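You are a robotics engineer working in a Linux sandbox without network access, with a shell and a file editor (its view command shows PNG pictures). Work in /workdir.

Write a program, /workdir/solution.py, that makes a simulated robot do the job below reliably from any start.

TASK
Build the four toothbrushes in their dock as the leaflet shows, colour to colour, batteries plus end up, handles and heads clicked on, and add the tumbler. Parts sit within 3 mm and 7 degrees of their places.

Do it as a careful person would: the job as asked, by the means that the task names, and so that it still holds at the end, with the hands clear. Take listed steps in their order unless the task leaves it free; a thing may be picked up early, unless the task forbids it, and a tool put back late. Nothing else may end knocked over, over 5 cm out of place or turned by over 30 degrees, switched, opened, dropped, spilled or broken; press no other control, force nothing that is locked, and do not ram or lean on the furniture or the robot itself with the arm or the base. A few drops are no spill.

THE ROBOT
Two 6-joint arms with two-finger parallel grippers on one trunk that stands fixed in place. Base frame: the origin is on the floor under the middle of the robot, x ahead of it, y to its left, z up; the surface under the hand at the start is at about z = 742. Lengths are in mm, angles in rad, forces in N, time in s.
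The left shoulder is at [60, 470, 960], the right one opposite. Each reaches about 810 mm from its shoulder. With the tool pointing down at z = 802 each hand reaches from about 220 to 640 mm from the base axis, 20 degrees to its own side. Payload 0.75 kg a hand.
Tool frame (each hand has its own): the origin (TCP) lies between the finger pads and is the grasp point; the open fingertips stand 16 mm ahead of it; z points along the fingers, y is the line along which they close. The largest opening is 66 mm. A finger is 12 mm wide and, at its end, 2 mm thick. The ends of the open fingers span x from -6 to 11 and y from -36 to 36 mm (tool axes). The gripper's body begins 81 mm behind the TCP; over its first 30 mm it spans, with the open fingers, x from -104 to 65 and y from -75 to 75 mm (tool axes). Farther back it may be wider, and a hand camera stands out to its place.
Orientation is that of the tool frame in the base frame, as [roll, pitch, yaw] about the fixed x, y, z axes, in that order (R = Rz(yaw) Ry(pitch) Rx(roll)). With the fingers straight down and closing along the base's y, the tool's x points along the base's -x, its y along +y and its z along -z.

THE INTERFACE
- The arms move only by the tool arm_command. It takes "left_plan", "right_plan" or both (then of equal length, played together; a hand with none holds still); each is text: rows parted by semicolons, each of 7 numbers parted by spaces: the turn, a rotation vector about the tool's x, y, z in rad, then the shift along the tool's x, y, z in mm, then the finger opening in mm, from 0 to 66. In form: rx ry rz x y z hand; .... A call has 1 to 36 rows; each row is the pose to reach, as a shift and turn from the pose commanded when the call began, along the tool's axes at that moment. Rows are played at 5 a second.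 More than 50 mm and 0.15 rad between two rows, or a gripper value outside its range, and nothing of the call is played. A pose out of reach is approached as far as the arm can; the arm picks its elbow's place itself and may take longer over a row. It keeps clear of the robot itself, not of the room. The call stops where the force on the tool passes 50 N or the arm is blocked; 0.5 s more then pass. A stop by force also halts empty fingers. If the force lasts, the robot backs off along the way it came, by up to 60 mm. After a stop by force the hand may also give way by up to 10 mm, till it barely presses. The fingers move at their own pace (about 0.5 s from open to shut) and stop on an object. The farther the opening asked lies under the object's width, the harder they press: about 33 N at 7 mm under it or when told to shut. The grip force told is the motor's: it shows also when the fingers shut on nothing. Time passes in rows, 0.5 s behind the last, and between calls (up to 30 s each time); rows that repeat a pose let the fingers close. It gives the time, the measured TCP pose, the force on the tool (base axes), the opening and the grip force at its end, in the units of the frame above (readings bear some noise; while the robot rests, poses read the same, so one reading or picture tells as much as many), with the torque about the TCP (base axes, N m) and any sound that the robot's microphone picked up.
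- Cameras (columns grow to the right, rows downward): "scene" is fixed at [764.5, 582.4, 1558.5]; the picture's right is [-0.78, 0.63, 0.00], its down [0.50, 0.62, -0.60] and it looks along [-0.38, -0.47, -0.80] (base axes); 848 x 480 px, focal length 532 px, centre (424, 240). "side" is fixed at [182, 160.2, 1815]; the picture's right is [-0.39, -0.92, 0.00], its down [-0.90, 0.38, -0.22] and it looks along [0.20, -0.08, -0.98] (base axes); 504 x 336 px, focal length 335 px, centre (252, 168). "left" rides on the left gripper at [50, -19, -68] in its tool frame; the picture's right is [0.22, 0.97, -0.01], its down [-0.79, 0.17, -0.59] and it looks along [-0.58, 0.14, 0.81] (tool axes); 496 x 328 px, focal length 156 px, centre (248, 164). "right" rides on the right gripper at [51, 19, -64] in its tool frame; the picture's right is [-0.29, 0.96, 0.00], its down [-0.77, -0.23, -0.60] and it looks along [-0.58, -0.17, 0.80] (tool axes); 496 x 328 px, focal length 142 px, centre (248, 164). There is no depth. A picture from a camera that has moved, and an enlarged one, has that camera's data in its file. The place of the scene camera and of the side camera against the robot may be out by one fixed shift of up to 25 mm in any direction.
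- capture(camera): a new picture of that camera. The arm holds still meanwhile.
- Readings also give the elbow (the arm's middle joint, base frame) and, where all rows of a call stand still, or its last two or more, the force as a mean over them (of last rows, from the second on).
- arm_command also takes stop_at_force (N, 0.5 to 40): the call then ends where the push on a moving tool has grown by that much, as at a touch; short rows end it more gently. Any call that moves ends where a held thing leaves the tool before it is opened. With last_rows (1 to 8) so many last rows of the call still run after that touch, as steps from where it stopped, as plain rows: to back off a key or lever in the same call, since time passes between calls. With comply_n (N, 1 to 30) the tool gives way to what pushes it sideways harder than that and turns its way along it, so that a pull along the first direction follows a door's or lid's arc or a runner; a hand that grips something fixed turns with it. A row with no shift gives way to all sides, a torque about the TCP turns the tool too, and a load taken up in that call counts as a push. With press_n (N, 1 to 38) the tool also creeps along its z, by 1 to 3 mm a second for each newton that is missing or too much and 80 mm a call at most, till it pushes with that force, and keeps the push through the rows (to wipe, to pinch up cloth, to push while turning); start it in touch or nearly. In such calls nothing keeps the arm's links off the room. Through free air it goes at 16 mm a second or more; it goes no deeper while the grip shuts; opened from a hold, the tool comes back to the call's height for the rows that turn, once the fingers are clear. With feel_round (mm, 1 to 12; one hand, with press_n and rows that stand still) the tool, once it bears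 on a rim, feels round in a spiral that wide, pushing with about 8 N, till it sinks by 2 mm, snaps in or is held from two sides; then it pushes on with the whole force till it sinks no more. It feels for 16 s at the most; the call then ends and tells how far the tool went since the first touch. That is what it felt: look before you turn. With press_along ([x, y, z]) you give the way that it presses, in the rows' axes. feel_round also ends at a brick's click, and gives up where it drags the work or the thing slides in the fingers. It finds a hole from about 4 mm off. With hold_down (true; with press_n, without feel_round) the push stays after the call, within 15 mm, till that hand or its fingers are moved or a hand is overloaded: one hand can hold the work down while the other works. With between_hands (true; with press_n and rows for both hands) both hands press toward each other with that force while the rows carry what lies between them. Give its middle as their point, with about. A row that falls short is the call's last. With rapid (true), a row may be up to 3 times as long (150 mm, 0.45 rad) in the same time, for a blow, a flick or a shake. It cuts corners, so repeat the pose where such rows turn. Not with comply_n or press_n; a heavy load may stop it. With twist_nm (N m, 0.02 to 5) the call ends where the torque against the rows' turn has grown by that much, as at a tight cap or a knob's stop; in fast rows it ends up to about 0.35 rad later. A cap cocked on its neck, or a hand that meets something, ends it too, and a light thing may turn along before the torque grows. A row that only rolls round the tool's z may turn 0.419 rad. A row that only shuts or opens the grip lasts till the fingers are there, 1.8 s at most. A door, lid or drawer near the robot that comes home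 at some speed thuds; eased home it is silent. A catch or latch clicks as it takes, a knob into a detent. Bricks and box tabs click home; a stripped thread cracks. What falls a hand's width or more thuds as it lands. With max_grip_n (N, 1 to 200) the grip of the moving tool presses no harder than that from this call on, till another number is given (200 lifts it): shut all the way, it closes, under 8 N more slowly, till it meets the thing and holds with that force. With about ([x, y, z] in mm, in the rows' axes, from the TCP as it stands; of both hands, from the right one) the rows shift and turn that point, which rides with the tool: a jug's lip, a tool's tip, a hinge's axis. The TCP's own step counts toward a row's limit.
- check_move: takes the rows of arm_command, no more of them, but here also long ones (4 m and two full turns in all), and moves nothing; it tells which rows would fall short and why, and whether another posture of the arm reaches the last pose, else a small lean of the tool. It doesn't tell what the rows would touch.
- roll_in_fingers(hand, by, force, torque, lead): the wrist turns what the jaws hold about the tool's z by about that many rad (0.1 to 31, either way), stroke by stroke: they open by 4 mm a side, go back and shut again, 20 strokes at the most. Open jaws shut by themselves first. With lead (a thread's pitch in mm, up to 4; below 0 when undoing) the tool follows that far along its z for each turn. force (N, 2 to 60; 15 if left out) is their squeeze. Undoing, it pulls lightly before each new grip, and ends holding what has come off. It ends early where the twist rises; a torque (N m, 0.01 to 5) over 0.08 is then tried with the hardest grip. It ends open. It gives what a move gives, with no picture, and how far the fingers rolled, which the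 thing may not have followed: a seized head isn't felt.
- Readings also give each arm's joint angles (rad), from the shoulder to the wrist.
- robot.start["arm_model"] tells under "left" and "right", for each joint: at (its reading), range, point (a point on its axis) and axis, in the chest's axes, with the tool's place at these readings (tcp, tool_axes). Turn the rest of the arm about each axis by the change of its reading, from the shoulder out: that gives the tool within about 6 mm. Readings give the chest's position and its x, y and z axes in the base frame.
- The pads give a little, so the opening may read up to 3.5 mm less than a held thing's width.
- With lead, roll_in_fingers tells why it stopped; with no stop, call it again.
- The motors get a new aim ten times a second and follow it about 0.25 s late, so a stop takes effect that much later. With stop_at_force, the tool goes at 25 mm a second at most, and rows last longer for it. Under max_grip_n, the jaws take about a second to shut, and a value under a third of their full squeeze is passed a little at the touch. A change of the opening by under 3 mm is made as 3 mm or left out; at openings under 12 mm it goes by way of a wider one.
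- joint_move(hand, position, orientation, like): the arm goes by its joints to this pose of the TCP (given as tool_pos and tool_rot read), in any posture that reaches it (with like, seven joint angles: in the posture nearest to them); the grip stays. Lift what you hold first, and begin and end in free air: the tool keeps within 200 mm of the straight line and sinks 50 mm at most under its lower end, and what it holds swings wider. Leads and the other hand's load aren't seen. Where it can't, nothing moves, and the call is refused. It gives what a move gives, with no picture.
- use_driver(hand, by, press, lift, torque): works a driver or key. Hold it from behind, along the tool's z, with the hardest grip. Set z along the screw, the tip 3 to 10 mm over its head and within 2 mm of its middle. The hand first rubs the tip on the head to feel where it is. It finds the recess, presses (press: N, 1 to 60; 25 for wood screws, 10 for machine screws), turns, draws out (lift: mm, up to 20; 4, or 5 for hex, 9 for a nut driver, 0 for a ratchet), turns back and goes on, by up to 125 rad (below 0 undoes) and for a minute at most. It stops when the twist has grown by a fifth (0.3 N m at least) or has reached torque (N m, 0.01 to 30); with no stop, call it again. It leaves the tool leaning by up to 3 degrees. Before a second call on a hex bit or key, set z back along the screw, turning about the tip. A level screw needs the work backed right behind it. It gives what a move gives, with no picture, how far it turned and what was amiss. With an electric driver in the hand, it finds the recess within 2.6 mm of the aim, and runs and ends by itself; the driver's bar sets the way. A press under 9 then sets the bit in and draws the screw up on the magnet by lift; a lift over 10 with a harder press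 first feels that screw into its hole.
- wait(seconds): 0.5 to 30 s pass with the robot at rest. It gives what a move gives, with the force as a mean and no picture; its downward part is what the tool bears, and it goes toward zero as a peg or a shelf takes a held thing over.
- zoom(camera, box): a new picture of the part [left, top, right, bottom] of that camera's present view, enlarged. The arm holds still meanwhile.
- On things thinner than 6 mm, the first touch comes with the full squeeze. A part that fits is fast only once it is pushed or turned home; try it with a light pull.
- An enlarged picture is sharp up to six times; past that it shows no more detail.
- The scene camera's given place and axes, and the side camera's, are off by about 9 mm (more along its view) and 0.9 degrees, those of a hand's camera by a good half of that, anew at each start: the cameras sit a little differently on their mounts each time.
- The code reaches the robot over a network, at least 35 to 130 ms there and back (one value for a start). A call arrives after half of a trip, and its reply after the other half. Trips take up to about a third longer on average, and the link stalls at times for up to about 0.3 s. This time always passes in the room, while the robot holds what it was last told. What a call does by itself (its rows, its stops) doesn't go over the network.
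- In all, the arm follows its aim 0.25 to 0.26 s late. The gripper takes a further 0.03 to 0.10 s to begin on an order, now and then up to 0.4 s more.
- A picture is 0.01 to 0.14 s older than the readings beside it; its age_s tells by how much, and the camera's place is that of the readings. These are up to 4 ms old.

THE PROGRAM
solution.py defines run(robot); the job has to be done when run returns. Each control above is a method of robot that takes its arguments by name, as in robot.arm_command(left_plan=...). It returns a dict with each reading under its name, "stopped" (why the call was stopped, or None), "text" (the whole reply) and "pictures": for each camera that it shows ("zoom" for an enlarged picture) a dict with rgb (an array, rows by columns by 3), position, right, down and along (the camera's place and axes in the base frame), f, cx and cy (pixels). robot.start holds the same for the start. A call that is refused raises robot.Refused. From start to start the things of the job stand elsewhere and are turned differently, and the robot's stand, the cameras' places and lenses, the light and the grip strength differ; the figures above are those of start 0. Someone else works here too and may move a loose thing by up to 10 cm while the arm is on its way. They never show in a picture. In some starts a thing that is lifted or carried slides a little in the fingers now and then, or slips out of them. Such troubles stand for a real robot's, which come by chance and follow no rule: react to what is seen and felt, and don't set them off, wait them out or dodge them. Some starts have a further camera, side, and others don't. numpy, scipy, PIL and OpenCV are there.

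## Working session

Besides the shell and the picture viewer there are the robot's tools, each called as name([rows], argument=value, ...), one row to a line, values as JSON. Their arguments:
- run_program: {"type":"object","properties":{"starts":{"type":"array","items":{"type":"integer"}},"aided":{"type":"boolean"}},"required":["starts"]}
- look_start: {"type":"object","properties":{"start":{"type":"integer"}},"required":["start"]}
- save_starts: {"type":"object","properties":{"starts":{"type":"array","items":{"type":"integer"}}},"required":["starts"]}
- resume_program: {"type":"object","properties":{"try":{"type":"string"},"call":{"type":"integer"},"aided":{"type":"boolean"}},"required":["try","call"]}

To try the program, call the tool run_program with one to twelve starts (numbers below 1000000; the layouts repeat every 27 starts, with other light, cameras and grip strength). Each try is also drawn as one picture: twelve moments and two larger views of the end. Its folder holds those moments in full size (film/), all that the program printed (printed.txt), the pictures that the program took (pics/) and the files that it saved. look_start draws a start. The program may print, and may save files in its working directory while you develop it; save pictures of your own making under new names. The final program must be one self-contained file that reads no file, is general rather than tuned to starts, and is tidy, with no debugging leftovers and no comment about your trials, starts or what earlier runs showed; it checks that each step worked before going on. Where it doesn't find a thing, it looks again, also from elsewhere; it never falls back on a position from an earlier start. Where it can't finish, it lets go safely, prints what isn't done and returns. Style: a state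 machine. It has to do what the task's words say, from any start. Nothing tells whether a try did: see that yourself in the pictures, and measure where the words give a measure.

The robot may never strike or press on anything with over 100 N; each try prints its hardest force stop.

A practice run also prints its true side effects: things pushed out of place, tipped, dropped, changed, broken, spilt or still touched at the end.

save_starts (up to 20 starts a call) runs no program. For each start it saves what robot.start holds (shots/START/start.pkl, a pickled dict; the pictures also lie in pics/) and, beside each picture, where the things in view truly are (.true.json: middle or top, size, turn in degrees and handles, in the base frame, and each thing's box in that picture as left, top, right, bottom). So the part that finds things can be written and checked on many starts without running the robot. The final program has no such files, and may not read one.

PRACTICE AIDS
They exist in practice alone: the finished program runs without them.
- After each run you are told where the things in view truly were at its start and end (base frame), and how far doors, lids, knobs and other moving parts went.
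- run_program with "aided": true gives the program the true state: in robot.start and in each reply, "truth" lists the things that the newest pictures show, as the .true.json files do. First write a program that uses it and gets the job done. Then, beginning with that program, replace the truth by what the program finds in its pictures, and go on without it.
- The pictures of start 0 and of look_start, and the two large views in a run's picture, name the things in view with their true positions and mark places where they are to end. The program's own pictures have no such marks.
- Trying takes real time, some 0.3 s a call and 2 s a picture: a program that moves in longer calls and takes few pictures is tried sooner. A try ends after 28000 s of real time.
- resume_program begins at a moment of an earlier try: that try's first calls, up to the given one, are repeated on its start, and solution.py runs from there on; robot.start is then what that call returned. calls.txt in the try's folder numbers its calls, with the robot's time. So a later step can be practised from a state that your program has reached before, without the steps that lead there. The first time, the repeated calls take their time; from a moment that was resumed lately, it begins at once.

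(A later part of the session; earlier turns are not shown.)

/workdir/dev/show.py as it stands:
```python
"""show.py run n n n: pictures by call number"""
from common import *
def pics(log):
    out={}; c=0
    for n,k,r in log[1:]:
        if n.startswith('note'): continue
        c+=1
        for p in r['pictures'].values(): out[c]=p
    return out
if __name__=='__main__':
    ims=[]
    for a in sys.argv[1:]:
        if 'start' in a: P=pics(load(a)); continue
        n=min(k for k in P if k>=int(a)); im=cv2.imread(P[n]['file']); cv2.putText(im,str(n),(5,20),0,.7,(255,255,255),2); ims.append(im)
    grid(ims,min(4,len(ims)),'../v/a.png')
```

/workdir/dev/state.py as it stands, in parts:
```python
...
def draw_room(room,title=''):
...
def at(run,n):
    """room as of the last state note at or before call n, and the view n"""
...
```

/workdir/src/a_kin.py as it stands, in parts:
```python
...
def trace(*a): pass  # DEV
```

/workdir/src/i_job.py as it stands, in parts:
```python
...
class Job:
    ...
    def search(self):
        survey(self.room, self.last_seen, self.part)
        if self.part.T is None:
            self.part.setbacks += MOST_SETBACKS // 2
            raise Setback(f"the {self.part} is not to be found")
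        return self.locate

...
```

run_program(starts=[0,1,2,3,4,5,6,7], aided=true)

```text
start 0: the program ran to its end; ended at 1104 s after 786 calls; force stops 0; side effects: none; picture: runs/014_start0/film.png
truly, at the start (base frame, mm): toothbrush dock middle [366.0, -22.0, 759.0], turned -81.0 degrees; orange battery barrel middle [258.0, 176.0, 764.0], turned 24.0 degrees; battery middle [618.0, 312.0, 768.0], turned -140.0 degrees; green battery barrel middle [312.0, 230.0, 764.0], turned -35.0 degrees; battery middle [366.0, 389.0, 768.0], turned 170.0 degrees; purple battery barrel middle [237.0, 447.0, 764.0], turned 21.0 degrees; battery middle [479.0, 9.0, 768.0], turned -65.0 degrees; blue battery barrel middle [570.0, 445.0, 764.0], turned 138.0 degrees; battery middle [398.0, 266.0, 768.0], turned 128.0 degrees; rinsing tumbler middle [474.0, 111.0, 780.0], turned 51.0 degrees; orange motor handle middle [484.0, -225.0, 754.0], turned -170.0 degrees; orange brush head middle [331.0, -275.0, 791.0], turned -109.0 degrees; green motor handle middle [560.0, -149.0, 754.0], turned -104.0 degrees; green brush head middle [330.0, -243.0, 791.0], turned -104.0 degrees; purple motor handle middle [555.0, -352.0, 754.0], turned 158.0 degrees; purple brush head middle [317.0, -355.0, 791.0], turned -110.0 degrees
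truly, at the end (base frame, mm): toothbrush dock middle [366.0, -22.0, 759.0], turned -81.0 degrees; orange battery barrel middle [349.0, 91.0, 781.0], turned 97.0 degrees; battery middle [350.0, 91.0, 792.0], turned -158.0 degrees; green battery barrel middle [357.0, 38.0, 781.0], turned -47.0 degrees; purple battery barrel middle [366.0, -15.0, 781.0], turned 148.0 degrees; battery middle [357.0, 38.0, 792.0], turned -118.0 degrees; blue battery barrel middle [374.0, -68.0, 781.0], turned 129.0 degrees; battery middle [365.0, -15.0, 792.0], turned 51.0 degrees; rinsing tumbler middle [383.0, -130.0, 797.0], turned 90.0 degrees; orange motor handle middle [349.0, 91.0, 844.0], turned -168.0 degrees; orange brush head middle [348.0, 90.0, 912.0], turned -80.0 degrees; green motor handle middle [357.0, 38.0, 844.0], turned -167.0 degrees; green brush head middle [356.0, 37.0, 912.0], turned -80.0 degrees; purple motor handle middle [366.0, -15.0, 844.0], turned 178.0 degrees; purple brush head middle [364.0, -15.0, 912.0], turned -80.0 degrees; blue motor handle middle [374.0, -68.0, 844.0], turned -63.0 degrees
All four toothbrushes and the tumbler are in the dock.

start 1: the program ran to its end; ended at 984 s after 707 calls; force stops 0; side effects: none; picture: runs/014_start1/film.png
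truly, at the start (base frame, mm): toothbrush dock middle [385.0, -59.0, 758.0], turned -103.0 degrees; orange battery barrel middle [466.0, 140.0, 763.0], turned 57.0 degrees; battery middle [388.0, 187.0, 766.0], turned 1.0 degrees; green battery barrel middle [351.0, 410.0, 763.0], turned 35.0 degrees; battery middle [629.0, 255.0, 766.0], turned -106.0 degrees; purple battery barrel middle [378.0, 327.0, 763.0], turned 49.0 degrees; battery middle [563.0, -4.0, 766.0], turned 174.0 degrees; blue battery barrel middle [483.0, 365.0, 763.0], turned -37.0 degrees; battery middle [336.0, 171.0, 766.0], turned -38.0 degrees; rinsing tumbler middle [524.0, -229.0, 778.0], turned 101.0 degrees; orange motor handle middle [442.0, -536.0, 754.0], turned -52.0 degrees; orange brush head middle [286.0, -325.0, 788.0], turned -62.0 degrees; green motor handle middle [606.0, -352.0, 754.0], turned -92.0 degrees; green brush head middle [269.0, -291.0, 788.0], turned -58.0 degrees; purple motor handle middle [516.0, -116.0, 754.0], turned 81.0 degrees; purple brush head middle [347.0, -356.0, 788.0], turned -65.0 degrees
truly, at the end (base frame, mm): toothbrush dock middle [385.0, -59.0, 758.0], turned -103.0 degrees; orange battery barrel middle [408.0, 43.0, 778.0], turned -57.0 degrees; green battery barrel middle [397.0, -5.0, 778.0], turned -115.0 degrees; battery middle [409.0, 42.0, 789.0], turned -177.0 degrees; purple battery barrel middle [386.0, -53.0, 778.0], turned -76.0 degrees; battery middle [397.0, -5.0, 789.0], turned 135.0 degrees; blue battery barrel middle [375.0, -101.0, 778.0], turned -154.0 degrees; rinsing tumbler middle [362.0, -157.0, 793.0], turned -132.0 degrees; orange motor handle middle [408.0, 43.0, 837.0], turned 178.0 degrees; orange brush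 head middle [407.0, 43.0, 899.0], turned -102.0 degrees; green motor handle middle [397.0, -5.0, 837.0], turned 73.0 degrees; green brush head middle [396.0, -5.0, 899.0], turned -102.0 degrees; purple motor handle middle [386.0, -53.0, 837.0], turned 163.0 degrees; purple brush head middle [384.0, -52.0, 899.0], turned -103.0 degrees; blue motor handle middle [375.0, -101.0, 837.0], turned -56.0 degrees; blue brush head middle [374.0, -101.0, 899.0], turned -102.0 degrees
All four toothbrushes and the tumbler are in the dock.

start 2: the program ran to its end; ended at 1315 s after 918 calls; force stops 0; side effects: none; picture: runs/014_start2/film.png
truly, at the start (base frame, mm): toothbrush dock middle [402.0, 121.0, 755.0], turned -170.0 degrees; orange battery barrel middle [226.0, 470.0, 759.0], turned -132.0 degrees; battery middle [202.0, 571.0, 762.0], turned 111.0 degrees; green battery barrel middle [565.0, 477.0, 759.0], turned 7.0 degrees; battery middle [548.0, 214.0, 762.0], turned 160.0 degrees; purple battery barrel middle [401.0, 263.0, 759.0], turned 73.0 degrees; battery middle [283.0, 296.0, 762.0], turned 58.0 degrees; blue battery barrel middle [448.0, 200.0, 759.0], turned 47.0 degrees; battery middle [257.0, 180.0, 762.0], turned -126.0 degrees; rinsing tumbler middle [266.0, 345.0, 774.0], turned -148.0 degrees; orange motor handle middle [453.0, -129.0, 750.0], turned 16.0 degrees; orange brush head middle [314.0, -191.0, 784.0], turned -92.0 degrees; green motor handle middle [535.0, 5.0, 750.0], turned -3.0 degrees; green brush head middle [317.0, -89.0, 784.0], turned -92.0 degrees; purple motor handle middle [479.0, 261.0, 750.0], turned 128.0 degrees; purple brush head middle [315.0, -140.0, 784.0], turned -92.0 degrees
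truly, at the end (base frame, mm): toothbrush dock middle [402.0, 121.0, 755.0], turned -170.0 degrees; orange battery barrel middle [502.0, 139.0, 774.0], turned 68.0 degrees; battery middle [360.0, 112.0, 784.0], turned 59.0 degrees; green battery barrel middle [454.0, 130.0, 774.0], turned 96.0 degrees; purple battery barrel middle [407.0, 122.0, 774.0], turned 63.0 degrees; battery middle [455.0, 131.0, 784.0], turned -53.0 degrees; blue battery barrel middle [360.0, 113.0, 774.0], turned 76.0 degrees; battery middle [406.0, 122.0, 784.0], turned -81.0 degrees; rinsing tumbler middle [305.0, 103.0, 788.0], turned 43.0 degrees; orange motor handle middle [502.0, 139.0, 831.0], turned 97.0 degrees; orange brush head middle [502.0, 141.0, 892.0], turned -169.0 degrees; green motor handle middle [454.0, 130.0, 831.0], turned 98.0 degrees; green brush head middle [454.0, 132.0, 892.0], turned -171.0 degrees; purple motor handle middle [407.0, 122.0, 831.0], turned 59.0 degrees; purple brush head middle [406.0, 123.0, 892.0], turned -170.0 degrees; blue motor handle middle [360.0, 113.0, 831.0], turned 95.0 degrees
Setback: the orange head is not seen where it was
Setback: the orange head does not go in
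Setback: the orange head does not go in
All four toothbrushes and the tumbler are in the dock.

start 3: the program ran to its end; ended at 1984 s after 1289 calls; force stops 0; side effects: none; picture: runs/014_start3/film.png
truly, at the start (base frame, mm): toothbrush dock middle [352.0, 118.0, 764.0], turned -86.0 degrees; orange battery barrel middle [420.0, 589.0, 769.0], turned 10.0 degrees; battery middle [453.0, 511.0, 772.0], turned -136.0 degrees; green battery barrel middle [283.0, 23.0, 769.0], turned -59.0 degrees; battery middle [473.0, 253.0, 772.0], turned -63.0 degrees; purple battery barrel middle [563.0, 361.0, 769.0], turned -13.0 degrees; battery middle [420.0, 253.0, 772.0], turned 16.0 degrees; blue battery barrel middle [263.0, 497.0, 769.0], turned -124.0 degrees; battery middle [444.0, 40.0, 772.0], turned -126.0 degrees; rinsing tumbler middle [534.0, 133.0, 785.0], turned -59.0 degrees; orange motor handle middle [539.0, -50.0, 758.0], turned -176.0 degrees; orange brush head middle [269.0, -217.0, 796.0], turned -133.0 degrees; green motor handle middle [623.0, -245.0, 758.0], turned -96.0 degrees; green brush head middle [329.0, -126.0, 796.0], turned -114.0 degrees; purple motor handle middle [388.0, -273.0, 758.0], turned -159.0 degrees; purple brush head middle [222.0, -242.0, 796.0], turned -138.0 degrees
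truly, at the end (base frame, mm): toothbrush dock middle [352.0, 118.0, 764.0], turned -86.0 degrees; orange battery barrel middle [344.0, 233.0, 786.0], turned -86.0 degrees; battery middle [344.0, 233.0, 797.0], turned 174.0 degrees; green battery barrel middle [348.0, 178.0, 786.0], turned -119.0 degrees; purple battery barrel middle [351.0, 124.0, 786.0], turned -65.0 degrees; blue battery barrel middle [356.0, 70.0, 786.0], turned -153.0 degrees; battery middle [349.0, 178.0, 797.0], turned -80.0 degrees; rinsing tumbler middle [360.0, 6.0, 802.0], turned 8.0 degrees; orange motor handle middle [344.0, 233.0, 851.0], turned -108.0 degrees; orange brush head middle [182.0, 159.0, 753.0], turned 9.0 degrees; green motor handle middle [348.0, 178.0, 851.0], turned 76.0 degrees; green brush head middle [346.0, 178.0, 920.0], turned -87.0 degrees; purple motor handle middle [351.0, 124.0, 851.0], turned -75.0 degrees; purple brush head middle [349.0, 124.0, 920.0], turned -85.0 degrees; blue motor handle middle [356.0, 70.0, 851.0], turned -60.0 degrees; blue brush head middle [354.0, 69.0, 920.0], turned -85.0 degrees
Setback: the orange head is not in its place
Setback: the orange head is not to be found
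Setback: the orange head is not to be found
Not done: orange head

start 4: the program ran to its end; ended at 934 s after 680 calls; force stops 0; side effects: none; picture: runs/014_start4/film.png
truly, at the start (base frame, mm): toothbrush dock middle [359.0, -80.0, 761.0], turned -100.0 degrees; orange battery barrel middle [448.0, 338.0, 766.0], turned -82.0 degrees; battery middle [363.0, 281.0, 770.0], turned -9.0 degrees; green battery barrel middle [467.0, -106.0, 766.0], turned -118.0 degrees; battery middle [445.0, 279.0, 770.0], turned 168.0 degrees; purple battery barrel middle [555.0, 121.0, 766.0], turned -79.0 degrees; battery middle [524.0, -67.0, 770.0], turned 21.0 degrees; blue battery barrel middle [596.0, 311.0, 766.0], turned 102.0 degrees; battery middle [356.0, 246.0, 770.0], turned 174.0 degrees; rinsing tumbler middle [440.0, -209.0, 783.0], turned 89.0 degrees; orange motor handle middle [494.0, -323.0, 755.0], turned 1.0 degrees; orange brush head middle [231.0, -319.0, 794.0], turned -95.0 degrees; green motor handle middle [405.0, -444.0, 755.0], turned -136.0 degrees; green brush head middle [262.0, -410.0, 794.0], turned -45.0 degrees; purple motor handle middle [457.0, -1.0, 755.0], turned 28.0 degrees; purple brush head middle [236.0, -360.0, 794.0], turned -88.0 degrees
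truly, at the end (base frame, mm): toothbrush dock middle [359.0, -80.0, 761.0], turned -100.0 degrees; orange battery barrel middle [380.0, 36.0, 784.0], turned -97.0 degrees; green battery barrel middle [370.0, -19.0, 784.0], turned -57.0 degrees; purple battery barrel middle [361.0, -74.0, 784.0], turned -97.0 degrees; battery middle [381.0, 36.0, 796.0], turned 35.0 degrees; blue battery barrel middle [350.0, -129.0, 784.0], turned 131.0 degrees; battery middle [370.0, -19.0, 796.0], turned 96.0 degrees; rinsing tumbler middle [339.0, -193.0, 800.0], turned 29.0 degrees; orange motor handle middle [380.0, 36.0, 850.0], turned -179.0 degrees; orange brush head middle [378.0, 36.0, 921.0], turned -100.0 degrees; green motor handle middle [370.0, -19.0, 850.0], turned 173.0 degrees; green brush head middle [368.0, -19.0, 921.0], turned -101.0 degrees; purple motor handle middle [360.0, -74.0, 850.0], turned 135.0 degrees; purple brush head middle [359.0, -74.0, 921.0], turned -100.0 degrees; blue motor handle middle [350.0, -129.0, 850.0], turned 143.0 degrees; blue brush head middle [349.0, -128.0, 921.0], turned -103.0 degrees
All four toothbrushes and the tumbler are in the dock.

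start 5: the program ran to its end; ended at 949 s after 675 calls; force stops 0; side effects: none; picture: runs/014_start5/film.png
truly, at the start (base frame, mm): toothbrush dock middle [337.0, -2.0, 763.0], turned -73.0 degrees; orange battery barrel middle [299.0, 183.0, 768.0], turned -32.0 degrees; battery middle [528.0, 183.0, 771.0], turned 156.0 degrees; green battery barrel middle [446.0, 140.0, 768.0], turned -13.0 degrees; battery middle [311.0, 286.0, 771.0], turned -34.0 degrees; purple battery barrel middle [366.0, 238.0, 768.0], turned 133.0 degrees; battery middle [450.0, 53.0, 771.0], turned -12.0 degrees; blue battery barrel middle [380.0, 437.0, 768.0], turned 145.0 degrees; battery middle [271.0, 346.0, 771.0], turned 92.0 degrees; rinsing tumbler middle [497.0, 120.0, 783.0], turned 38.0 degrees; orange motor handle middle [576.0, -30.0, 757.0], turned 123.0 degrees; orange brush head middle [396.0, -288.0, 794.0], turned -100.0 degrees; green motor handle middle [550.0, -119.0, 757.0], turned -166.0 degrees; green brush head middle [436.0, -253.0, 794.0], turned -117.0 degrees; purple motor handle middle [469.0, -85.0, 757.0], turned 136.0 degrees; purple brush head middle [395.0, -336.0, 794.0], turned -95.0 degrees
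truly, at the end (base frame, mm): toothbrush dock middle [337.0, -2.0, 763.0], turned -73.0 degrees; orange battery barrel middle [305.0, 102.0, 783.0], turned -14.0 degrees; battery middle [320.0, 54.0, 795.0], turned -169.0 degrees; green battery barrel middle [320.0, 54.0, 783.0], turned -45.0 degrees; battery middle [335.0, 4.0, 795.0], turned -49.0 degrees; purple battery barrel middle [335.0, 4.0, 783.0], turned 122.0 degrees; battery middle [305.0, 103.0, 795.0], turned -31.0 degrees; blue battery barrel middle [350.0, -45.0, 783.0], turned -176.0 degrees; battery middle [350.0, -46.0, 795.0], turned 160.0 degrees; rinsing tumbler middle [368.0, -104.0, 799.0], turned 112.0 degrees; orange motor handle middle [305.0, 102.0, 845.0], turned 57.0 degrees; orange brush head middle [304.0, 102.0, 911.0], turned -73.0 degrees; green motor handle middle [320.0, 54.0, 845.0], turned -165.0 degrees; green brush head middle [318.0, 53.0, 911.0], turned -72.0 degrees; purple motor handle middle [335.0, 4.0, 845.0], turned -62.0 degrees; purple brush head middle [334.0, 4.0, 911.0], turned -74.0 degrees
All four toothbrushes and the tumbler are in the dock.

start 6: the program ran to its end; ended at 1038 s after 731 calls; force stops 0; side effects: none; picture: runs/014_start6/film.png
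truly, at the start (base frame, mm): toothbrush dock middle [346.0, 33.0, 751.0], turned 94.0 degrees; orange battery barrel middle [472.0, 169.0, 757.0], turned 42.0 degrees; battery middle [306.0, 459.0, 760.0], turned 177.0 degrees; green battery barrel middle [578.0, 261.0, 757.0], turned 171.0 degrees; battery middle [521.0, 169.0, 760.0], turned 79.0 degrees; purple battery barrel middle [235.0, 270.0, 757.0], turned 90.0 degrees; battery middle [500.0, 120.0, 760.0], turned 62.0 degrees; blue battery barrel middle [526.0, 359.0, 757.0], turned 4.0 degrees; battery middle [618.0, 369.0, 760.0], turned -163.0 degrees; rinsing tumbler middle [407.0, 277.0, 773.0], turned -90.0 degrees; orange motor handle middle [640.0, -330.0, 746.0], turned 58.0 degrees; orange brush head middle [367.0, -299.0, 783.0], turned -53.0 degrees; green motor handle middle [464.0, -199.0, 746.0], turned 14.0 degrees; green brush head middle [312.0, -223.0, 783.0], turned -53.0 degrees; purple motor handle middle [442.0, 39.0, 746.0], turned -154.0 degrees; purple brush head middle [340.0, -261.0, 783.0], turned -53.0 degrees
truly, at the end (base frame, mm): toothbrush dock middle [346.0, 33.0, 751.0], turned 94.0 degrees; orange battery barrel middle [355.0, -84.0, 774.0], turned -93.0 degrees; battery middle [343.0, 82.0, 786.0], turned -131.0 degrees; green battery barrel middle [350.0, -29.0, 774.0], turned 131.0 degrees; battery middle [346.0, 27.0, 786.0], turned 82.0 degrees; purple battery barrel middle [346.0, 27.0, 774.0], turned -154.0 degrees; battery middle [355.0, -84.0, 786.0], turned 80.0 degrees; blue battery barrel middle [342.0, 82.0, 774.0], turned -51.0 degrees; battery middle [351.0, -29.0, 786.0], turned 151.0 degrees; rinsing tumbler middle [338.0, 146.0, 790.0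], turned 30.0 degrees; orange motor handle middle [355.0, -84.0, 840.0], turned -46.0 degrees; orange brush head middle [357.0, -84.0, 911.0], turned 94.0 degrees; green motor handle middle [350.0, -29.0, 840.0], turned -45.0 degrees; green brush head middle [352.0, -29.0, 911.0], turned 93.0 degrees; purple motor handle middle [346.0, 27.0, 840.0], turned -149.0 degrees; purple brush head middle [348.0, 27.0, 911.0], turned 93.0 degrees
Setback: the blue barrel is no longer where it was
Setback: the blue barrel is not seen where it was
All four toothbrushes and the tumbler are in the dock.

start 7: the program ran to its end; ended at 1000 s after 713 calls; force stops 0; side effects: none; picture: runs/014_start7/film.png
truly, at the start (base frame, mm): toothbrush dock middle [411.0, -27.0, 757.0], turned 29.0 degrees; orange battery barrel middle [356.0, 478.0, 762.0], turned 169.0 degrees; battery middle [487.0, 132.0, 765.0], turned -157.0 degrees; green battery barrel middle [584.0, 447.0, 762.0], turned 23.0 degrees; battery middle [486.0, 255.0, 765.0], turned 116.0 degrees; purple battery barrel middle [235.0, 174.0, 762.0], turned -67.0 degrees; battery middle [442.0, 131.0, 765.0], turned -165.0 degrees; blue battery barrel middle [279.0, 393.0, 762.0], turned 39.0 degrees; battery middle [512.0, 368.0, 765.0], turned 161.0 degrees; rinsing tumbler middle [356.0, 208.0, 777.0], turned 34.0 degrees; orange motor handle middle [426.0, -364.0, 751.0], turned 157.0 degrees; orange brush head middle [274.0, -277.0, 788.0], turned -81.0 degrees; green motor handle middle [571.0, -270.0, 751.0], turned -39.0 degrees; green brush head middle [265.0, -378.0, 788.0], turned -83.0 degrees; purple motor handle middle [290.0, 97.0, 751.0], turned -88.0 degrees;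 purple brush head middle [265.0, -336.0, 788.0], turned -95.0 degrees
truly, at the end (base frame, mm): toothbrush dock middle [411.0, -27.0, 757.0], turned 29.0 degrees; orange battery barrel middle [315.0, -80.0, 778.0], turned -109.0 degrees; battery middle [315.0, -80.0, 789.0], turned 133.0 degrees; green battery barrel middle [360.0, -54.0, 778.0], turned 87.0 degrees; battery middle [407.0, -30.0, 789.0], turned 138.0 degrees; purple battery barrel middle [407.0, -30.0, 778.0], turned 174.0 degrees; battery middle [361.0, -54.0, 789.0], turned 131.0 degrees; blue battery barrel middle [452.0, -4.0, 778.0], turned 114.0 degrees; battery middle [451.0, -4.0, 789.0], turned 171.0 degrees; rinsing tumbler middle [506.0, 24.0, 793.0], turned -118.0 degrees; orange motor handle middle [315.0, -80.0, 840.0], turned 145.0 degrees; orange brush head middle [316.0, -81.0, 906.0], turned 29.0 degrees; green motor handle middle [360.0, -54.0, 840.0], turned -34.0 degrees; green brush head middle [361.0, -56.0, 906.0], turned 28.0 degrees; purple motor handle middle [407.0, -30.0, 840.0], turned -177.0 degrees; purple brush head middle [407.0, -32.0, 906.0], turned 28.0 degrees
All four toothbrushes and the tumbler are in the dock.
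```

```bash
cd /workdir && awk '/STATE locate orange head/{f=1} f' runs/014_start3/trace.txt | grep -v "scan\|STATE choose" | head -60 | cut -c1-170; echo; awk '/STATE locate orange head/{f=1} f' runs/014_start2/trace.txt | grep -v "scan\|STATE choose" | head -120 | cut -c1-170
```

```text
[651] STATE locate orange head
[654]   close orange head 0.94 171 0.94 [0.02 0.13 0.1 ] -132.95
[655] STATE take orange head
[655] plan orange head end up side 1 grip (0, -30) lateral -0.02 cost 7.19 0.75 direct 11.09
[658]   close orange head 1.00 88 1.00 [ 0.61 -1.22  0.94] -132.81
[660]   settle 0 [ 0.4  -0.91 -0.85]
[661]   shut 12.90 15.57
[663]   inhand 0.46 21 0.91 [ -2.41  -1.11 -10.7   -0.42   0.68  -0.2 ] gap 12.90
[663] STATE stop_over orange head
[663]   carry 0.76
[667]   inhand 0.88 52 0.87 [ 0.74  0.19 -2.24  0.3  -0.51  0.1 ] gap 12.90
[669]   lower 2.50 -5.21 [1.9 2.1 1.7]
[670]   lower 4.50 -4.19 [ 3.7  4.  -1.9]
[671]   lower 6.50 -7.79 [2.3 1.2 2.4]
[673] STATE locate orange head
[676]   close orange head 0.80 161 0.80 [-1.5   3.85  1.06] 127.79
[677] STATE take orange head
[677] plan orange head end 0 side 0 grip (0, 24) lateral 0.00 cost 1.45 0.78 direct 1.45
[681]   close orange head 0.74 129 0.74 [ 1.11 -3.67  4.08] 128.26
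[683]   settle 0 [ 0.35  0.28 -2.1 ]
[684]   shut 17.00 15.57
[686]   inhand 0.65 77 0.65 [-1.39 -3.55  3.64 -4.05 -0.87  0.03] gap 9.60
[686] STATE seat orange head
[686]   carry 0.96
[689]   inhand 0.56 67 0.90 [-1.05 -0.28  3.53 -1.49  8.    0.85] gap 9.60
[691]   inhand 0.94 118 0.96 [ 0.92 -0.04  2.79 -0.42  1.72  0.62] gap 9.60
[692]   dock 0.74 210 [-0.21 -0.48  1.66]
[692]   host 1.00 146 [-0.25 -0.4 ]
[696]   settle 3 [-0.01  0.19  0.38]
[697]   enter 0 [-0.9  -0.66 -5.52] [ 1.1 -1.9  2.6]
[698]   down [ 4.06 -1.21  8.82] [ 1.8 -1.9 11.6]
[699]   push 4.00 [ 4.54 -0.52  6.79] [-0.1 -1.2 12.2] 0
[700]   push 8.00 [3.76 1.39 4.26] [ 2.3 -3.4 14.5] 0
[701]   push 12.00 [2.92 1.83 2.75] [ 2.1 -3.  15. ] 0
[702]   push 16.00 [ 1.15  1.65 -1.85] [ 1.8 -2.  14.2] 0
[703]   push 20.00 [-0.33  1.27 -3.95] [ 2.9 -3.3 13.4] 0
[704]   push 24.00 [ -5.99   1.44 -12.51] [ 2.5 -5.2  9.2] 0
[707] STATE verify orange head
[710]   see dock 0.74 175 [-0.58  0.08  0.27 -0.08  0.12 -0.04]
[711]   close orange head 0.31 43 0.00 [ 3.02 -2.07 -8.9 ] -170.32
[713]   see dock 0.86 201 [ 1.34 -0.84  0.98 -0.14 -0.03 -0.08]
[714]   close orange head 0.26 49 0.00 [ 1.16 -3.88  0.52] -40.84
[716]   see dock 0.75 176 [-2.01  1.64  0.41  0.11  0.35  0.28]
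[717]   close orange head 0.23 31 0.04 [ -2.76   0.87 -11.59] 0.64
[717] SETBACK the orange head is not in its place
[717] STATE recover orange head
[718] STATE search orange head
[857]   hidden orange head [1 0 0 0 0 0 0]
[981] SETBACK the orange head is not to be found
[981] STATE recover orange head
[981] STATE search orange head
[988]   hidden orange head [1 1 1 1 1 0 0]
[989]   hidden orange head [1 1 1 1 1 0 0]
[1249] SETBACK the orange head is not to be found
[1249] STATE recover orange head
[1249] STATE locate tumbler
[1252]   close tumbler 0.95 133 0.95 [0.1  0.74 0.45] 3.27
[1253] STATE take tumbler
[1253] plan tumbler end 0 side 0 grip (0, 24) lateral 0.00 cost 1.46 0.56 direct 1.46
[1256]   close tumbler 0.87 120 0.87 [-1.14 -0.29  0.38] -3.04

[628] STATE locate orange head
[631]   close orange head 0.88 152 0.88 [0.12 1.42 0.17] -92.27
[632] STATE take orange head
[632] plan orange head end up side 1 grip (0, 12) lateral -0.01 cost 6.34 0.62 direct 15.34
[635]   close orange head 0.98 171 0.98 [0.24 0.17 0.77] -93.29
[639]   settle 2 [-0.05 -0.96 -0.36]
[640]   shut 11.80 13.74
[642]   inhand 0.88 118 0.88 [-0.52 -0.03  2.13 -3.04  0.91 -0.77] gap 11.80
[642] STATE stop_over orange head
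[642]   carry 0.79
[646]   inhand 0.92 122 0.97 [-0.33  0.13 -0.64 -0.11  0.17  0.82] gap 11.50
[648]   lower 2.50 12.58 [-4.3 -8.8 19.3]
[650] STATE locate orange head
[652]   close orange head 0.31 57 0.00 [-2.81 -9.64 -0.58] -91.82
[654]   close orange head 0.31 57 0.00 [ 1.11  9.38 -0.52] -169.17
[654] SETBACK the orange head is not seen where it was
[654] STATE recover orange head
[655] STATE search orange head
[660]   close orange head 0.28 42 0.28 [-0.02 -0.18  0.02] -128.20
[661]   close orange head 0.33 48 0.33 [ 0.11 -0.09 -0.04] 52.25
[663]   close orange head 0.37 54 0.37 [ 0.13 -0.31 -0.05] 52.74
[664]   close orange head 0.30 42 0.30 [ 0.6 -0.   0. ] 57.87
[668]   close orange head 0.34 65 0.23 [ 0.8  -0.18 -0.42] -136.14
[669]   close orange head 0.32 47 0.32 [ 0.92 -0.71  0.39] 52.57
[678]   close orange head 0.34 39 0.34 [-1.59  1.85  0.02] 128.28
[679]   close orange head 0.36 40 0.23 [5.3  8.07 1.04] -24.04
[698]   close orange head 0.97 139 0.97 [-0.45 -0.7   1.57] -98.83
[699]   close orange head 0.93 125 0.93 [ 0.1   1.38 -2.19] -94.37
[699] STATE locate orange head
[702]   close orange head 0.95 128 0.95 [ 0.6  -0.18 -0.3 ] -96.79
[703] STATE take orange head
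[703] plan orange head end up side 1 grip (2, 60) lateral -0.00 cost 12.45 3.93 direct inf
[706]   close orange head 0.98 131 0.98 [-0.03  1.24 -0.22] -96.82
[709]   settle 1 [ 0.59 -0.81 -0.26]
[710]   shut 8.50 7.14
[712]   inhand 0.96 99 0.96 [-0.51 -0.88  0.67 -0.63  0.87 -0.02] gap 8.50
[712] STATE stop_over orange head
[712]   carry 1.13
[716]   inhand 0.96 92 0.98 [ 0.34  0.94  0.49 -1.87 -0.4   0.09] gap 8.50
[718]   lower 2.50 0.15 [-5.5 -5.1  5.5]
[720] STATE locate orange head
[723]   close orange head 0.93 158 0.93 [-0.82  0.54 -0.55] 179.77
[724] STATE take orange head
[724] plan orange head end 0 side 0 grip (0, 24) lateral 0.01 cost 1.34 0.75 direct 1.34
[728]   close orange head 0.87 146 0.87 [ 0.48 -0.56 -0.07] -179.81
[731]   settle 1 [-0.   -0.42 -0.91]
[732]   shut 11.80 13.74
[734]   inhand 0.71 97 0.71 [-0.88 -0.59 -0.14 -2.04 -0.87 -0.  ] gap 11.80
[734] STATE seat orange head
[734]   carry 0.73
[736]   inhand 0.55 72 0.98 [ 0.75  0.07  1.11 -1.56  0.31 -0.4 ] gap 11.80
[738]   inhand 0.96 124 0.96 [ 0.07  0.07  0.09  0.08  0.15 -0.15] gap 11.50
[739]   dock 0.82 223 [ 0.9  -0.49 -0.59]
[739]   host 0.94 109 [ 0.06 -1.16]
[740]   settle 0 [ 0.67  0.31 -0.04]
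[741]   enter 0 [ 2.53 -1.06 -2.55] [ 0.2 -0.9  6.6]
[743]   inhand 0.86 113 0.94 [ 0.05  0.26  0.07  0.32  0.18 -0.31] gap 11.50
[744]   dock 0.93 277 [ 0.36 -0.61  0.01]
[744]   host 0.96 114 [-0.03 -1.22]
[749]   settle 4 [0.17 0.8  0.02]
[750]   enter 1 [ 1.24 -0.93 -2.98] [-0.9 -0.2  5.6]
[752]   inhand 0.88 115 0.97 [ 0.02  0.28  0.02  0.21 -0.08 -0.11] gap 11.50
[753]   dock 0.82 233 [ 0.3  -0.44 -0.32]
[753]   host 0.96 112 [-0.14 -1.2 ]
[756]   settle 2 [-0.74  0.22 -0.76]
[757]   enter 2 [ 3.1   0.45 -2.68] [-1.1  1.1  4.8]
[758]   settle 0 [-0.2  -0.68 -0.4 ]
[759]   enter 3 [ 1.13 -1.92  1.26] [ 3.9 -4.5 10.8]
[761]   settle 1 [ 0.54 -0.02  0.56]
[762]   enter 4 [5.25 1.22 1.52] [ 1.8 -2.1 10. ]
[767]   settle 4 [-0.08  0.41  0.25]
[768]   enter 5 [ 0.43 -0.26 -2.93] [ 2.1 -2.2  5.9]
[773]   settle 4 [ 1.26 -0.89  1.98]
[774]   enter 6 [ 0.89 -0.93 -2.58] [ 1.2 -1.3  5.8]
[775]   settle 0 [-0.34 -0.01 -0.85]
[776]   enter 7 [ 5.   -3.49  1.32] [ 4.6 -3.7 10. ]
[776] SETBACK the orange head does not go in
[776] STATE recover orange head
[777] STATE seat orange head
[780]   see dock 0.93 440 [-0.32  1.88 -0.71  0.13  0.03  0.06]
[780]   carry 0.80
[782]   inhand 0.63 81 0.98 [-0.01  0.75  0.12  0.63  0.09 -0.12] gap 11.50
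[784]   inhand 0.98 125 0.98 [-0.01  0.03 -0.09  0.15 -0.14 -0.02] gap 11.50
[785]   dock 0.80 245 [ 0.    1.6  -0.15]
[785]   host 0.99 119 [ 0.15 -1.1 ]
[786]   settle 0 [0.32 0.05 0.51]
[787]   enter 0 [ 2.21 -1.34 -3.19] [ 3.2 -4.4  6.7]
[789]   inhand 0.97 126 0.98 [-0.02  0.09 -0.05  0.19 -0.07 -0.06] gap 11.50
[790]   dock 0.91 267 [ 0.19  1.5  -0.18]
[790]   host 0.94 114 [-0.01 -1.21]
[792]   settle 1 [ 0.69  0.35 -0.55]
[793]   enter 1 [ 0.79 -0.37 -2.31] [ 1.3 -2.2  5.1]
[795]   inhand 0.98 126 0.99 [-0.03  0.14 -0.09  0.26 -0.13 -0.12] gap 11.50
[796]   dock 0.91 280 [-0.01  1.14 -0.04]
[796]   host 0.99 116 [ 0.01 -1.17]
[800]   settle 3 [-0.01  0.09 -1.11]
[801]   enter 2 [ 3.47  0.55 -2.67] [ 0.9 -1.9  6.2]
[803]   settle 1 [-0.01 -0.56  1.24]
[804]   enter 3 [-1.05 -0.74 -2.81] [ 2.8 -1.1  6.3]
[806]   settle 1 [-0.41  0.56 -1.07]
[807]   enter 4 [ 2.24 -0.08 -2.67] [ 1.7 -0.9  4.8]
[808]   settle 0 [ 0.34  0.09 -0.37]
[809]   enter 5 [ 2.64 -2.72  1.23] [ 2.4 -1.3  9.3]
[810]   settle 0 [-0.04  0.11 -0.28]
[811]   enter 6 [ 0.97  2.11 -2.67] [ 1.4 -1.2  6.2]
[814]   settle 2 [-0.11 -0.1  -0.8 ]
[815]   enter 7 [ 4.27 -4.91  1.25] [ 4.7 -3.9 11.9]
[815] SETBACK the orange head does not go in
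[815] STATE recover orange head
[816] STATE set_aside orange head
[816] STATE stop_over orange head
[816]   carry 1.51
[820]   inhand 0.96 125 0.99 [-0.03  0.42 -0.08  0.45  0.01 -0.23] gap 11.50
[822]   lower 2.50 -0.52 [ 3.6 -3.2  9.7]
[824] STATE verify orange handle
[826]   see dock 0.76 268 [ 1.19 -1.43  0.93 -0.08 -0.35 -0.34]
[827]   close orange handle 0.96 171 0.96 [0.28 0.22 0.46] -98.19
[827]   offset orange handle [-0.31 -0.17  0.46 -0.04  0.37 71.88] True [ -0.1  -1.3  -0.    0.  267. ]
[827] STATE locate orange head
[830]   close orange head 0.98 185 0.98 [ 0.02 -0.06  0.14] 136.47
```

```bash
cd /workdir/dev && cat > summ.py <<'EOF'
"""summ.py run [kind]: one line per seat"""
import sys,glob,re
kind=sys.argv[2] if len(sys.argv)>2 else ''
for d in sorted(glob.glob('/workdir/runs/%s*'%sys.argv[1]),key=lambda s:int(s.split('start')[1])):
    line=None; print(d.split('/')[-1]); plan=''
    for l in open(d+'/trace.txt'):
        l=re.sub(r'\s+',' ',l.strip()); n=l.split(' ')[0]; t=l[len(n)+1:]
        nums=lambda s:[float(x) for x in re.findall(r'-?\d+\.?\d*',s)]
        if t.startswith('plan'): m=re.search(r'end (\S+) side (\d) grip (\(.*?\))',t); plan='%s %s'%('LR'[int(m[2])],m[3].replace(' ',''))
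        if t.startswith('STATE seat'):
            if line and kind in line: print(line)
            line=' %s %s %s'%(n,t[11:],plan)
        elif line is None: continue
        elif t.startswith('settle'): st=nums(t)
        elif t.startswith('enter'): v=nums(t); line+=' | s%d(%.1f %.1f) e(%.1f %.1f %.1f F%.0f)'%(*st[:3],*v[1:4],v[6])
        elif t.startswith('down'): v=nums(t); line+=' d(%.1f %.1f %.1f F%.0f)'%(*v[:3],v[5]); last=None
        elif t.startswith('push'): v=nums(t); line=re.sub(r' p\d+\(.*\)$','',line)+' p%d(%.1f %.1f %.1f F%.0f c%d)'%(v[0],*v[1:4],v[6],v[7])
        elif t.startswith('offset'): v=nums(t); line+=' o(%.1f %.1f %.1f)'%tuple(v[:3])
        elif t.startswith(('STATE locate','STATE review','STATE search')):
            if kind in line: print(line)
            line=None
EOF
python summ.py 014 head | cut -c1-330
```

```text
014_start0
 [591] blue head R (0,0) | s0(-0.2 -0.6) e(0.8 0.4 -3.2 F5) | s2(0.3 0.5) e(1.0 1.1 -3.9 F8) d(1.6 1.7 7.3 F11) p20(0.5 0.1 0.5 F25 c1) o(-0.7 0.3 -0.5)
 [631] purple head R (0,12) | s0(0.2 -0.3) e(1.3 1.5 -4.6 F8) d(1.4 2.9 5.9 F11) p20(-2.0 -0.7 -0.5 F18 c1) o(-1.0 0.3 -0.9)
 [664] green head R (0,24) | s1(0.1 -0.1) e(0.3 0.3 -3.1 F2) | s4(-0.3 0.3) e(0.7 1.7 -3.2 F5) | s3(-0.1 0.6) e(4.2 4.9 1.8 F11) | s1(-0.1 -0.1) e(-0.7 1.4 -3.4 F6) d(0.3 2.6 8.2 F7) p20(-1.0 -0.6 -0.1 F23 c1) o(-0.8 0.5 -0.7)
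 [717] orange head R (0,36) | s1(-0.0 0.8) e(0.7 1.1 -4.7 F4) d(1.6 3.4 7.9 F7) p24(-2.3 -1.0 -2.3 F25 c1) o(-0.9 0.3 -0.4)
014_start1
 [525] blue head R (0,12) | s0(0.2 0.4) e(2.0 2.2 -1.9 F6) | s1(0.4 -0.7) e(1.8 1.5 -1.9 F7) | s0(0.6 0.2) e(6.0 4.7 3.4 F15) | s0(0.4 -0.1) e(0.4 1.3 -2.2 F7) | s0(0.5 0.2) e(3.0 3.5 -2.8 F8) | s1(0.7 -0.1) e(-0.4 -0.3 -5.0 F4) d(0.8 1.1 8.4 F9) p12(-0.8 -1.0 1.7 F14 c1) o(0.2 1.1 0.8)
 [575] purple head R (0,0) | s2(0.5 0.4) e(0.9 0.6 -3.6 F7) d(1.3 1.3 6.8 F10) p16(-0.4 -0.9 0.4 F19 c1) o(-0.4 0.3 0.4)
 [609] green head R (0,12) | s2(-0.1 -0.1) e(1.0 0.6 -5.8 F6) d(1.2 2.5 6.8 F10) p8(-0.6 0.4 1.2 F10 c1) o(-0.5 0.6 -0.4)
 [640] orange head R (0,24) | s3(-0.6 0.2) e(0.4 1.6 -4.0 F6) d(1.6 2.4 6.7 F8) p16(-1.6 0.6 -0.6 F20 c1) o(-0.1 0.6 0.3)
014_start2
 [482] blue head L (0,12) | s2(0.2 0.6) e(1.1 -0.6 -2.6 F7) | s1(-0.5 -0.2) e(-0.1 -1.1 -3.2 F7) | s4(0.8 0.8) e(4.0 -4.2 1.1 F16) | s0(-0.5 -0.1) e(-0.8 -0.9 -3.5 F8) d(0.2 -1.7 6.1 F12) p28(-1.3 1.4 -0.1 F31 c1) o(0.2 1.1 -0.5)
 [540] purple head L (0,24) | s0(-0.8 0.4) e(0.3 -0.3 -3.9 F8) d(1.0 -1.0 7.3 F8) p28(0.2 1.2 0.1 F30 c1) o(0.8 1.2 -0.7)
 [577] green head L (0,12) | s4(-0.1 0.1) e(0.8 -0.8 -2.9 F5) | s0(0.5 -0.0) e(1.4 -0.6 -2.2 F3) | s1(0.2 0.3) e(3.3 -1.6 1.1 F6) | s4(0.4 -0.4) e(-0.2 -1.1 -2.6 F2) | s3(0.2 -0.3) e(1.2 0.9 -2.7 F3) | s0(-0.0 0.3) e(0.2 -3.2 -4.3 F11) d(0.8 -2.8 6.0 F13) p28(-0.1 -0.1 0.0 F30 c1) o(0.5 1.1 -0.8)
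 [734] orange head L (0,24) | s0(0.7 0.3) e(2.5 -1.1 -2.5 F7) | s4(0.2 0.8) e(1.2 -0.9 -3.0 F6) | s2(-0.7 0.2) e(3.1 0.5 -2.7 F5) | s0(-0.2 -0.7) e(1.1 -1.9 1.3 F11) | s1(0.5 -0.0) e(5.2 1.2 1.5 F10) | s4(-0.1 0.4) e(0.4 -0.3 -2.9 F6) | s4(1.3 -0.9) e(0.9 -0.9 -2.6 F6) | s0(-0.3 -0.0) e(5.0 -3.5 1.3 F10)
 [777] orange head L (0,24) | s0(0.3 0.1) e(2.2 -1.3 -3.2 F7) | s1(0.7 0.3) e(0.8 -0.4 -2.3 F5) | s3(-0.0 0.1) e(3.5 0.6 -2.7 F6) | s1(-0.0 -0.6) e(-1.1 -0.7 -2.8 F6) | s1(-0.4 0.6) e(2.2 -0.1 -2.7 F5) | s0(0.3 0.1) e(2.6 -2.7 1.2 F9) | s0(-0.0 0.1) e(1.0 2.1 -2.7 F6) | s2(-0.1 -0.1) e(4.3 -4.9 1.2 F12) o(-0.3 -0.2 0.5)
 [843] orange head L (0,24) | s2(-0.4 0.3) e(1.5 -2.0 -3.5 F6) d(4.0 -2.2 10.3 F10) p28(-1.3 2.2 -0.8 F30 c1) o(-0.1 0.5 -0.5)
014_start3
 [541] blue head R (0,24) | s4(-0.5 -0.6) e(0.8 0.2 -3.8 F1) d(1.1 2.8 12.1 F5) p20(-3.4 -3.2 -0.6 F11 c1) o(0.4 0.4 0.3)
 [598] purple head R (0,48) | s2(0.5 0.0) e(-0.4 -0.0 -5.4 F4) d(0.1 2.3 9.2 F7) p12(-1.9 0.4 -1.0 F14 c1) o(-0.5 0.1 -1.9)
 [631] green head L (0,36) | s0(-0.4 -0.2) e(0.7 -1.7 -4.8 F6) d(2.5 -2.2 7.1 F6) p16(-1.7 -0.6 -1.3 F15 c1) o(0.2 0.5 0.1)
 [686] orange head L (0,24) | s3(-0.0 0.2) e(-0.9 -0.7 -5.5 F3) d(4.1 -1.2 8.8 F12) p24(-6.0 1.4 -12.5 F9 c0)
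014_start4
 [500] blue head R (0,0) | s2(-0.3 0.1) e(1.2 0.8 -3.6 F10) d(1.5 2.8 8.4 F10) p24(0.1 0.5 1.3 F26 c1) o(1.0 0.6 -0.8)
 [537] purple head R (0,0) | s1(0.1 -0.6) e(-0.1 -0.1 -4.8 F5) d(0.7 1.2 7.2 F8) p28(-1.7 -0.9 -1.7 F26 c1) o(0.8 0.6 -0.7)
 [573] green head R (0,12) | s4(-0.4 0.0) e(0.3 1.8 -4.3 F4) d(1.3 2.3 7.9 F10) p20(-0.7 -1.3 0.7 F21 c1) o(0.6 0.4 -0.2)
 [611] orange head R (0,24) | s0(-0.6 0.3) e(0.1 0.8 -3.5 F3) d(0.5 3.0 7.3 F9) p24(-1.4 -1.3 -1.1 F27 c1) o(0.9 0.2 1.3)
014_start5
 [508] blue head R (0,0) | s2(0.3 -0.1) e(0.2 -0.3 -5.2 F5) d(0.7 0.8 6.3 F8) p8(0.3 -0.1 0.5 F11 c1) o(-0.1 0.8 -0.6)
 [540] purple head R (0,12) | s2(-0.5 0.1) e(1.2 -0.6 -6.0 F5) d(0.3 0.8 6.3 F6) p8(-0.2 -0.5 -0.2 F12 c1) o(-0.4 1.1 -1.1)
 [572] green head R (0,24) | s4(-0.9 0.5) e(0.3 0.5 -5.9 F4) d(0.2 0.8 5.3 F6) p8(-1.9 -0.5 -1.7 F11 c1) o(-1.0 1.5 -2.4)
 [605] orange head R (0,-30) | s3(0.8 -0.3) e(0.6 1.4 -7.0 F4) d(0.3 2.0 6.4 F5) p8(0.5 -1.2 -1.0 F7 c1) o(0.1 0.3 -1.3)
014_start6
 [553] blue head R (0,36) | s2(0.2 -0.4) e(-1.3 -0.5 -4.9 F4) d(0.3 4.0 11.8 F8) p24(-1.1 -0.5 -0.9 F28 c1) o(-0.4 0.8 1.0)
 [590] purple head R (0,24) | s0(0.5 -0.0) e(0.1 0.2 -4.2 F3) d(0.0 2.7 6.4 F6) p24(-0.6 -1.1 -0.6 F26 c1) o(-0.2 -0.1 0.6)
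 [627] green head R (0,12) | s0(0.1 0.3) e(-0.1 0.8 -3.9 F4) d(1.0 3.1 8.0 F8) p28(0.9 -0.3 -0.2 F31 c1) o(0.1 0.2 0.1)
 [661] orange head R (0,0) | s3(0.1 -0.3) e(-0.8 1.3 -4.2 F6) d(1.1 1.5 7.7 F8) p24(0.2 -0.6 -1.0 F26 c1) o(0.2 -0.2 -0.2)
014_start7
 [541] blue head R (0,24) | s1(0.3 -0.1) e(1.5 0.5 -4.2 F4) d(1.7 1.9 6.8 F7) p16(0.0 -1.0 -0.7 F18 c1) o(-0.0 0.0 -0.1)
 [575] purple head R (0,12) | s4(-0.1 0.2) e(1.2 0.6 -6.3 F6) d(1.8 1.0 4.8 F10) p16(-0.8 -1.7 -1.6 F17 c1) o(-0.2 -0.8 -0.1)
 [611] green head R (0,12) | s0(0.7 0.1) e(0.8 0.8 -5.5 F4) d(1.9 1.8 6.8 F7) p20(-1.4 -1.9 -2.0 F20 c1) o(0.4 -0.1 -0.8)
 [643] orange head R (0,0) | s0(-0.6 -0.2) e(0.3 0.7 -4.9 F7) d(1.2 1.5 6.8 F8) p16(-0.8 -1.3 -0.2 F17 c1) o(0.6 -0.7 -0.9)
```

```bash
cd /workdir/dev && python show.py 014_start3 658 663 667 676 681 686 689 691 014_start2 646 652 654 702; cat > an46.py <<'EOF'
from state import *
ims=[]
for run,n in (('014_start2',633),('014_start3',656)):
    room,_=at(run,n); room2,_=at(run,n+12); im=draw_room(room,run); S=room2.st['leg'][2]; print(S[:3,3]); cv2.circle(im,(int((684-S[1,3])*3/8),int((804-S[0,3])*3/8)),6,(0,0,0),2); ims.append(cv2.resize(im,None,fx=1.8,fy=1.8))
a=cv2.imread('../v/a.png'); b=np.hstack(ims); b=cv2.resize(b,(a.shape[1],b.shape[0]*a.shape[1]//b.shape[1])); cv2.imwrite('../v/a.png',np.vstack([a,b]))
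EOF
python an46.py
```

```text
[296.   -16.   738.35]
[480.    0.  746.5]
```

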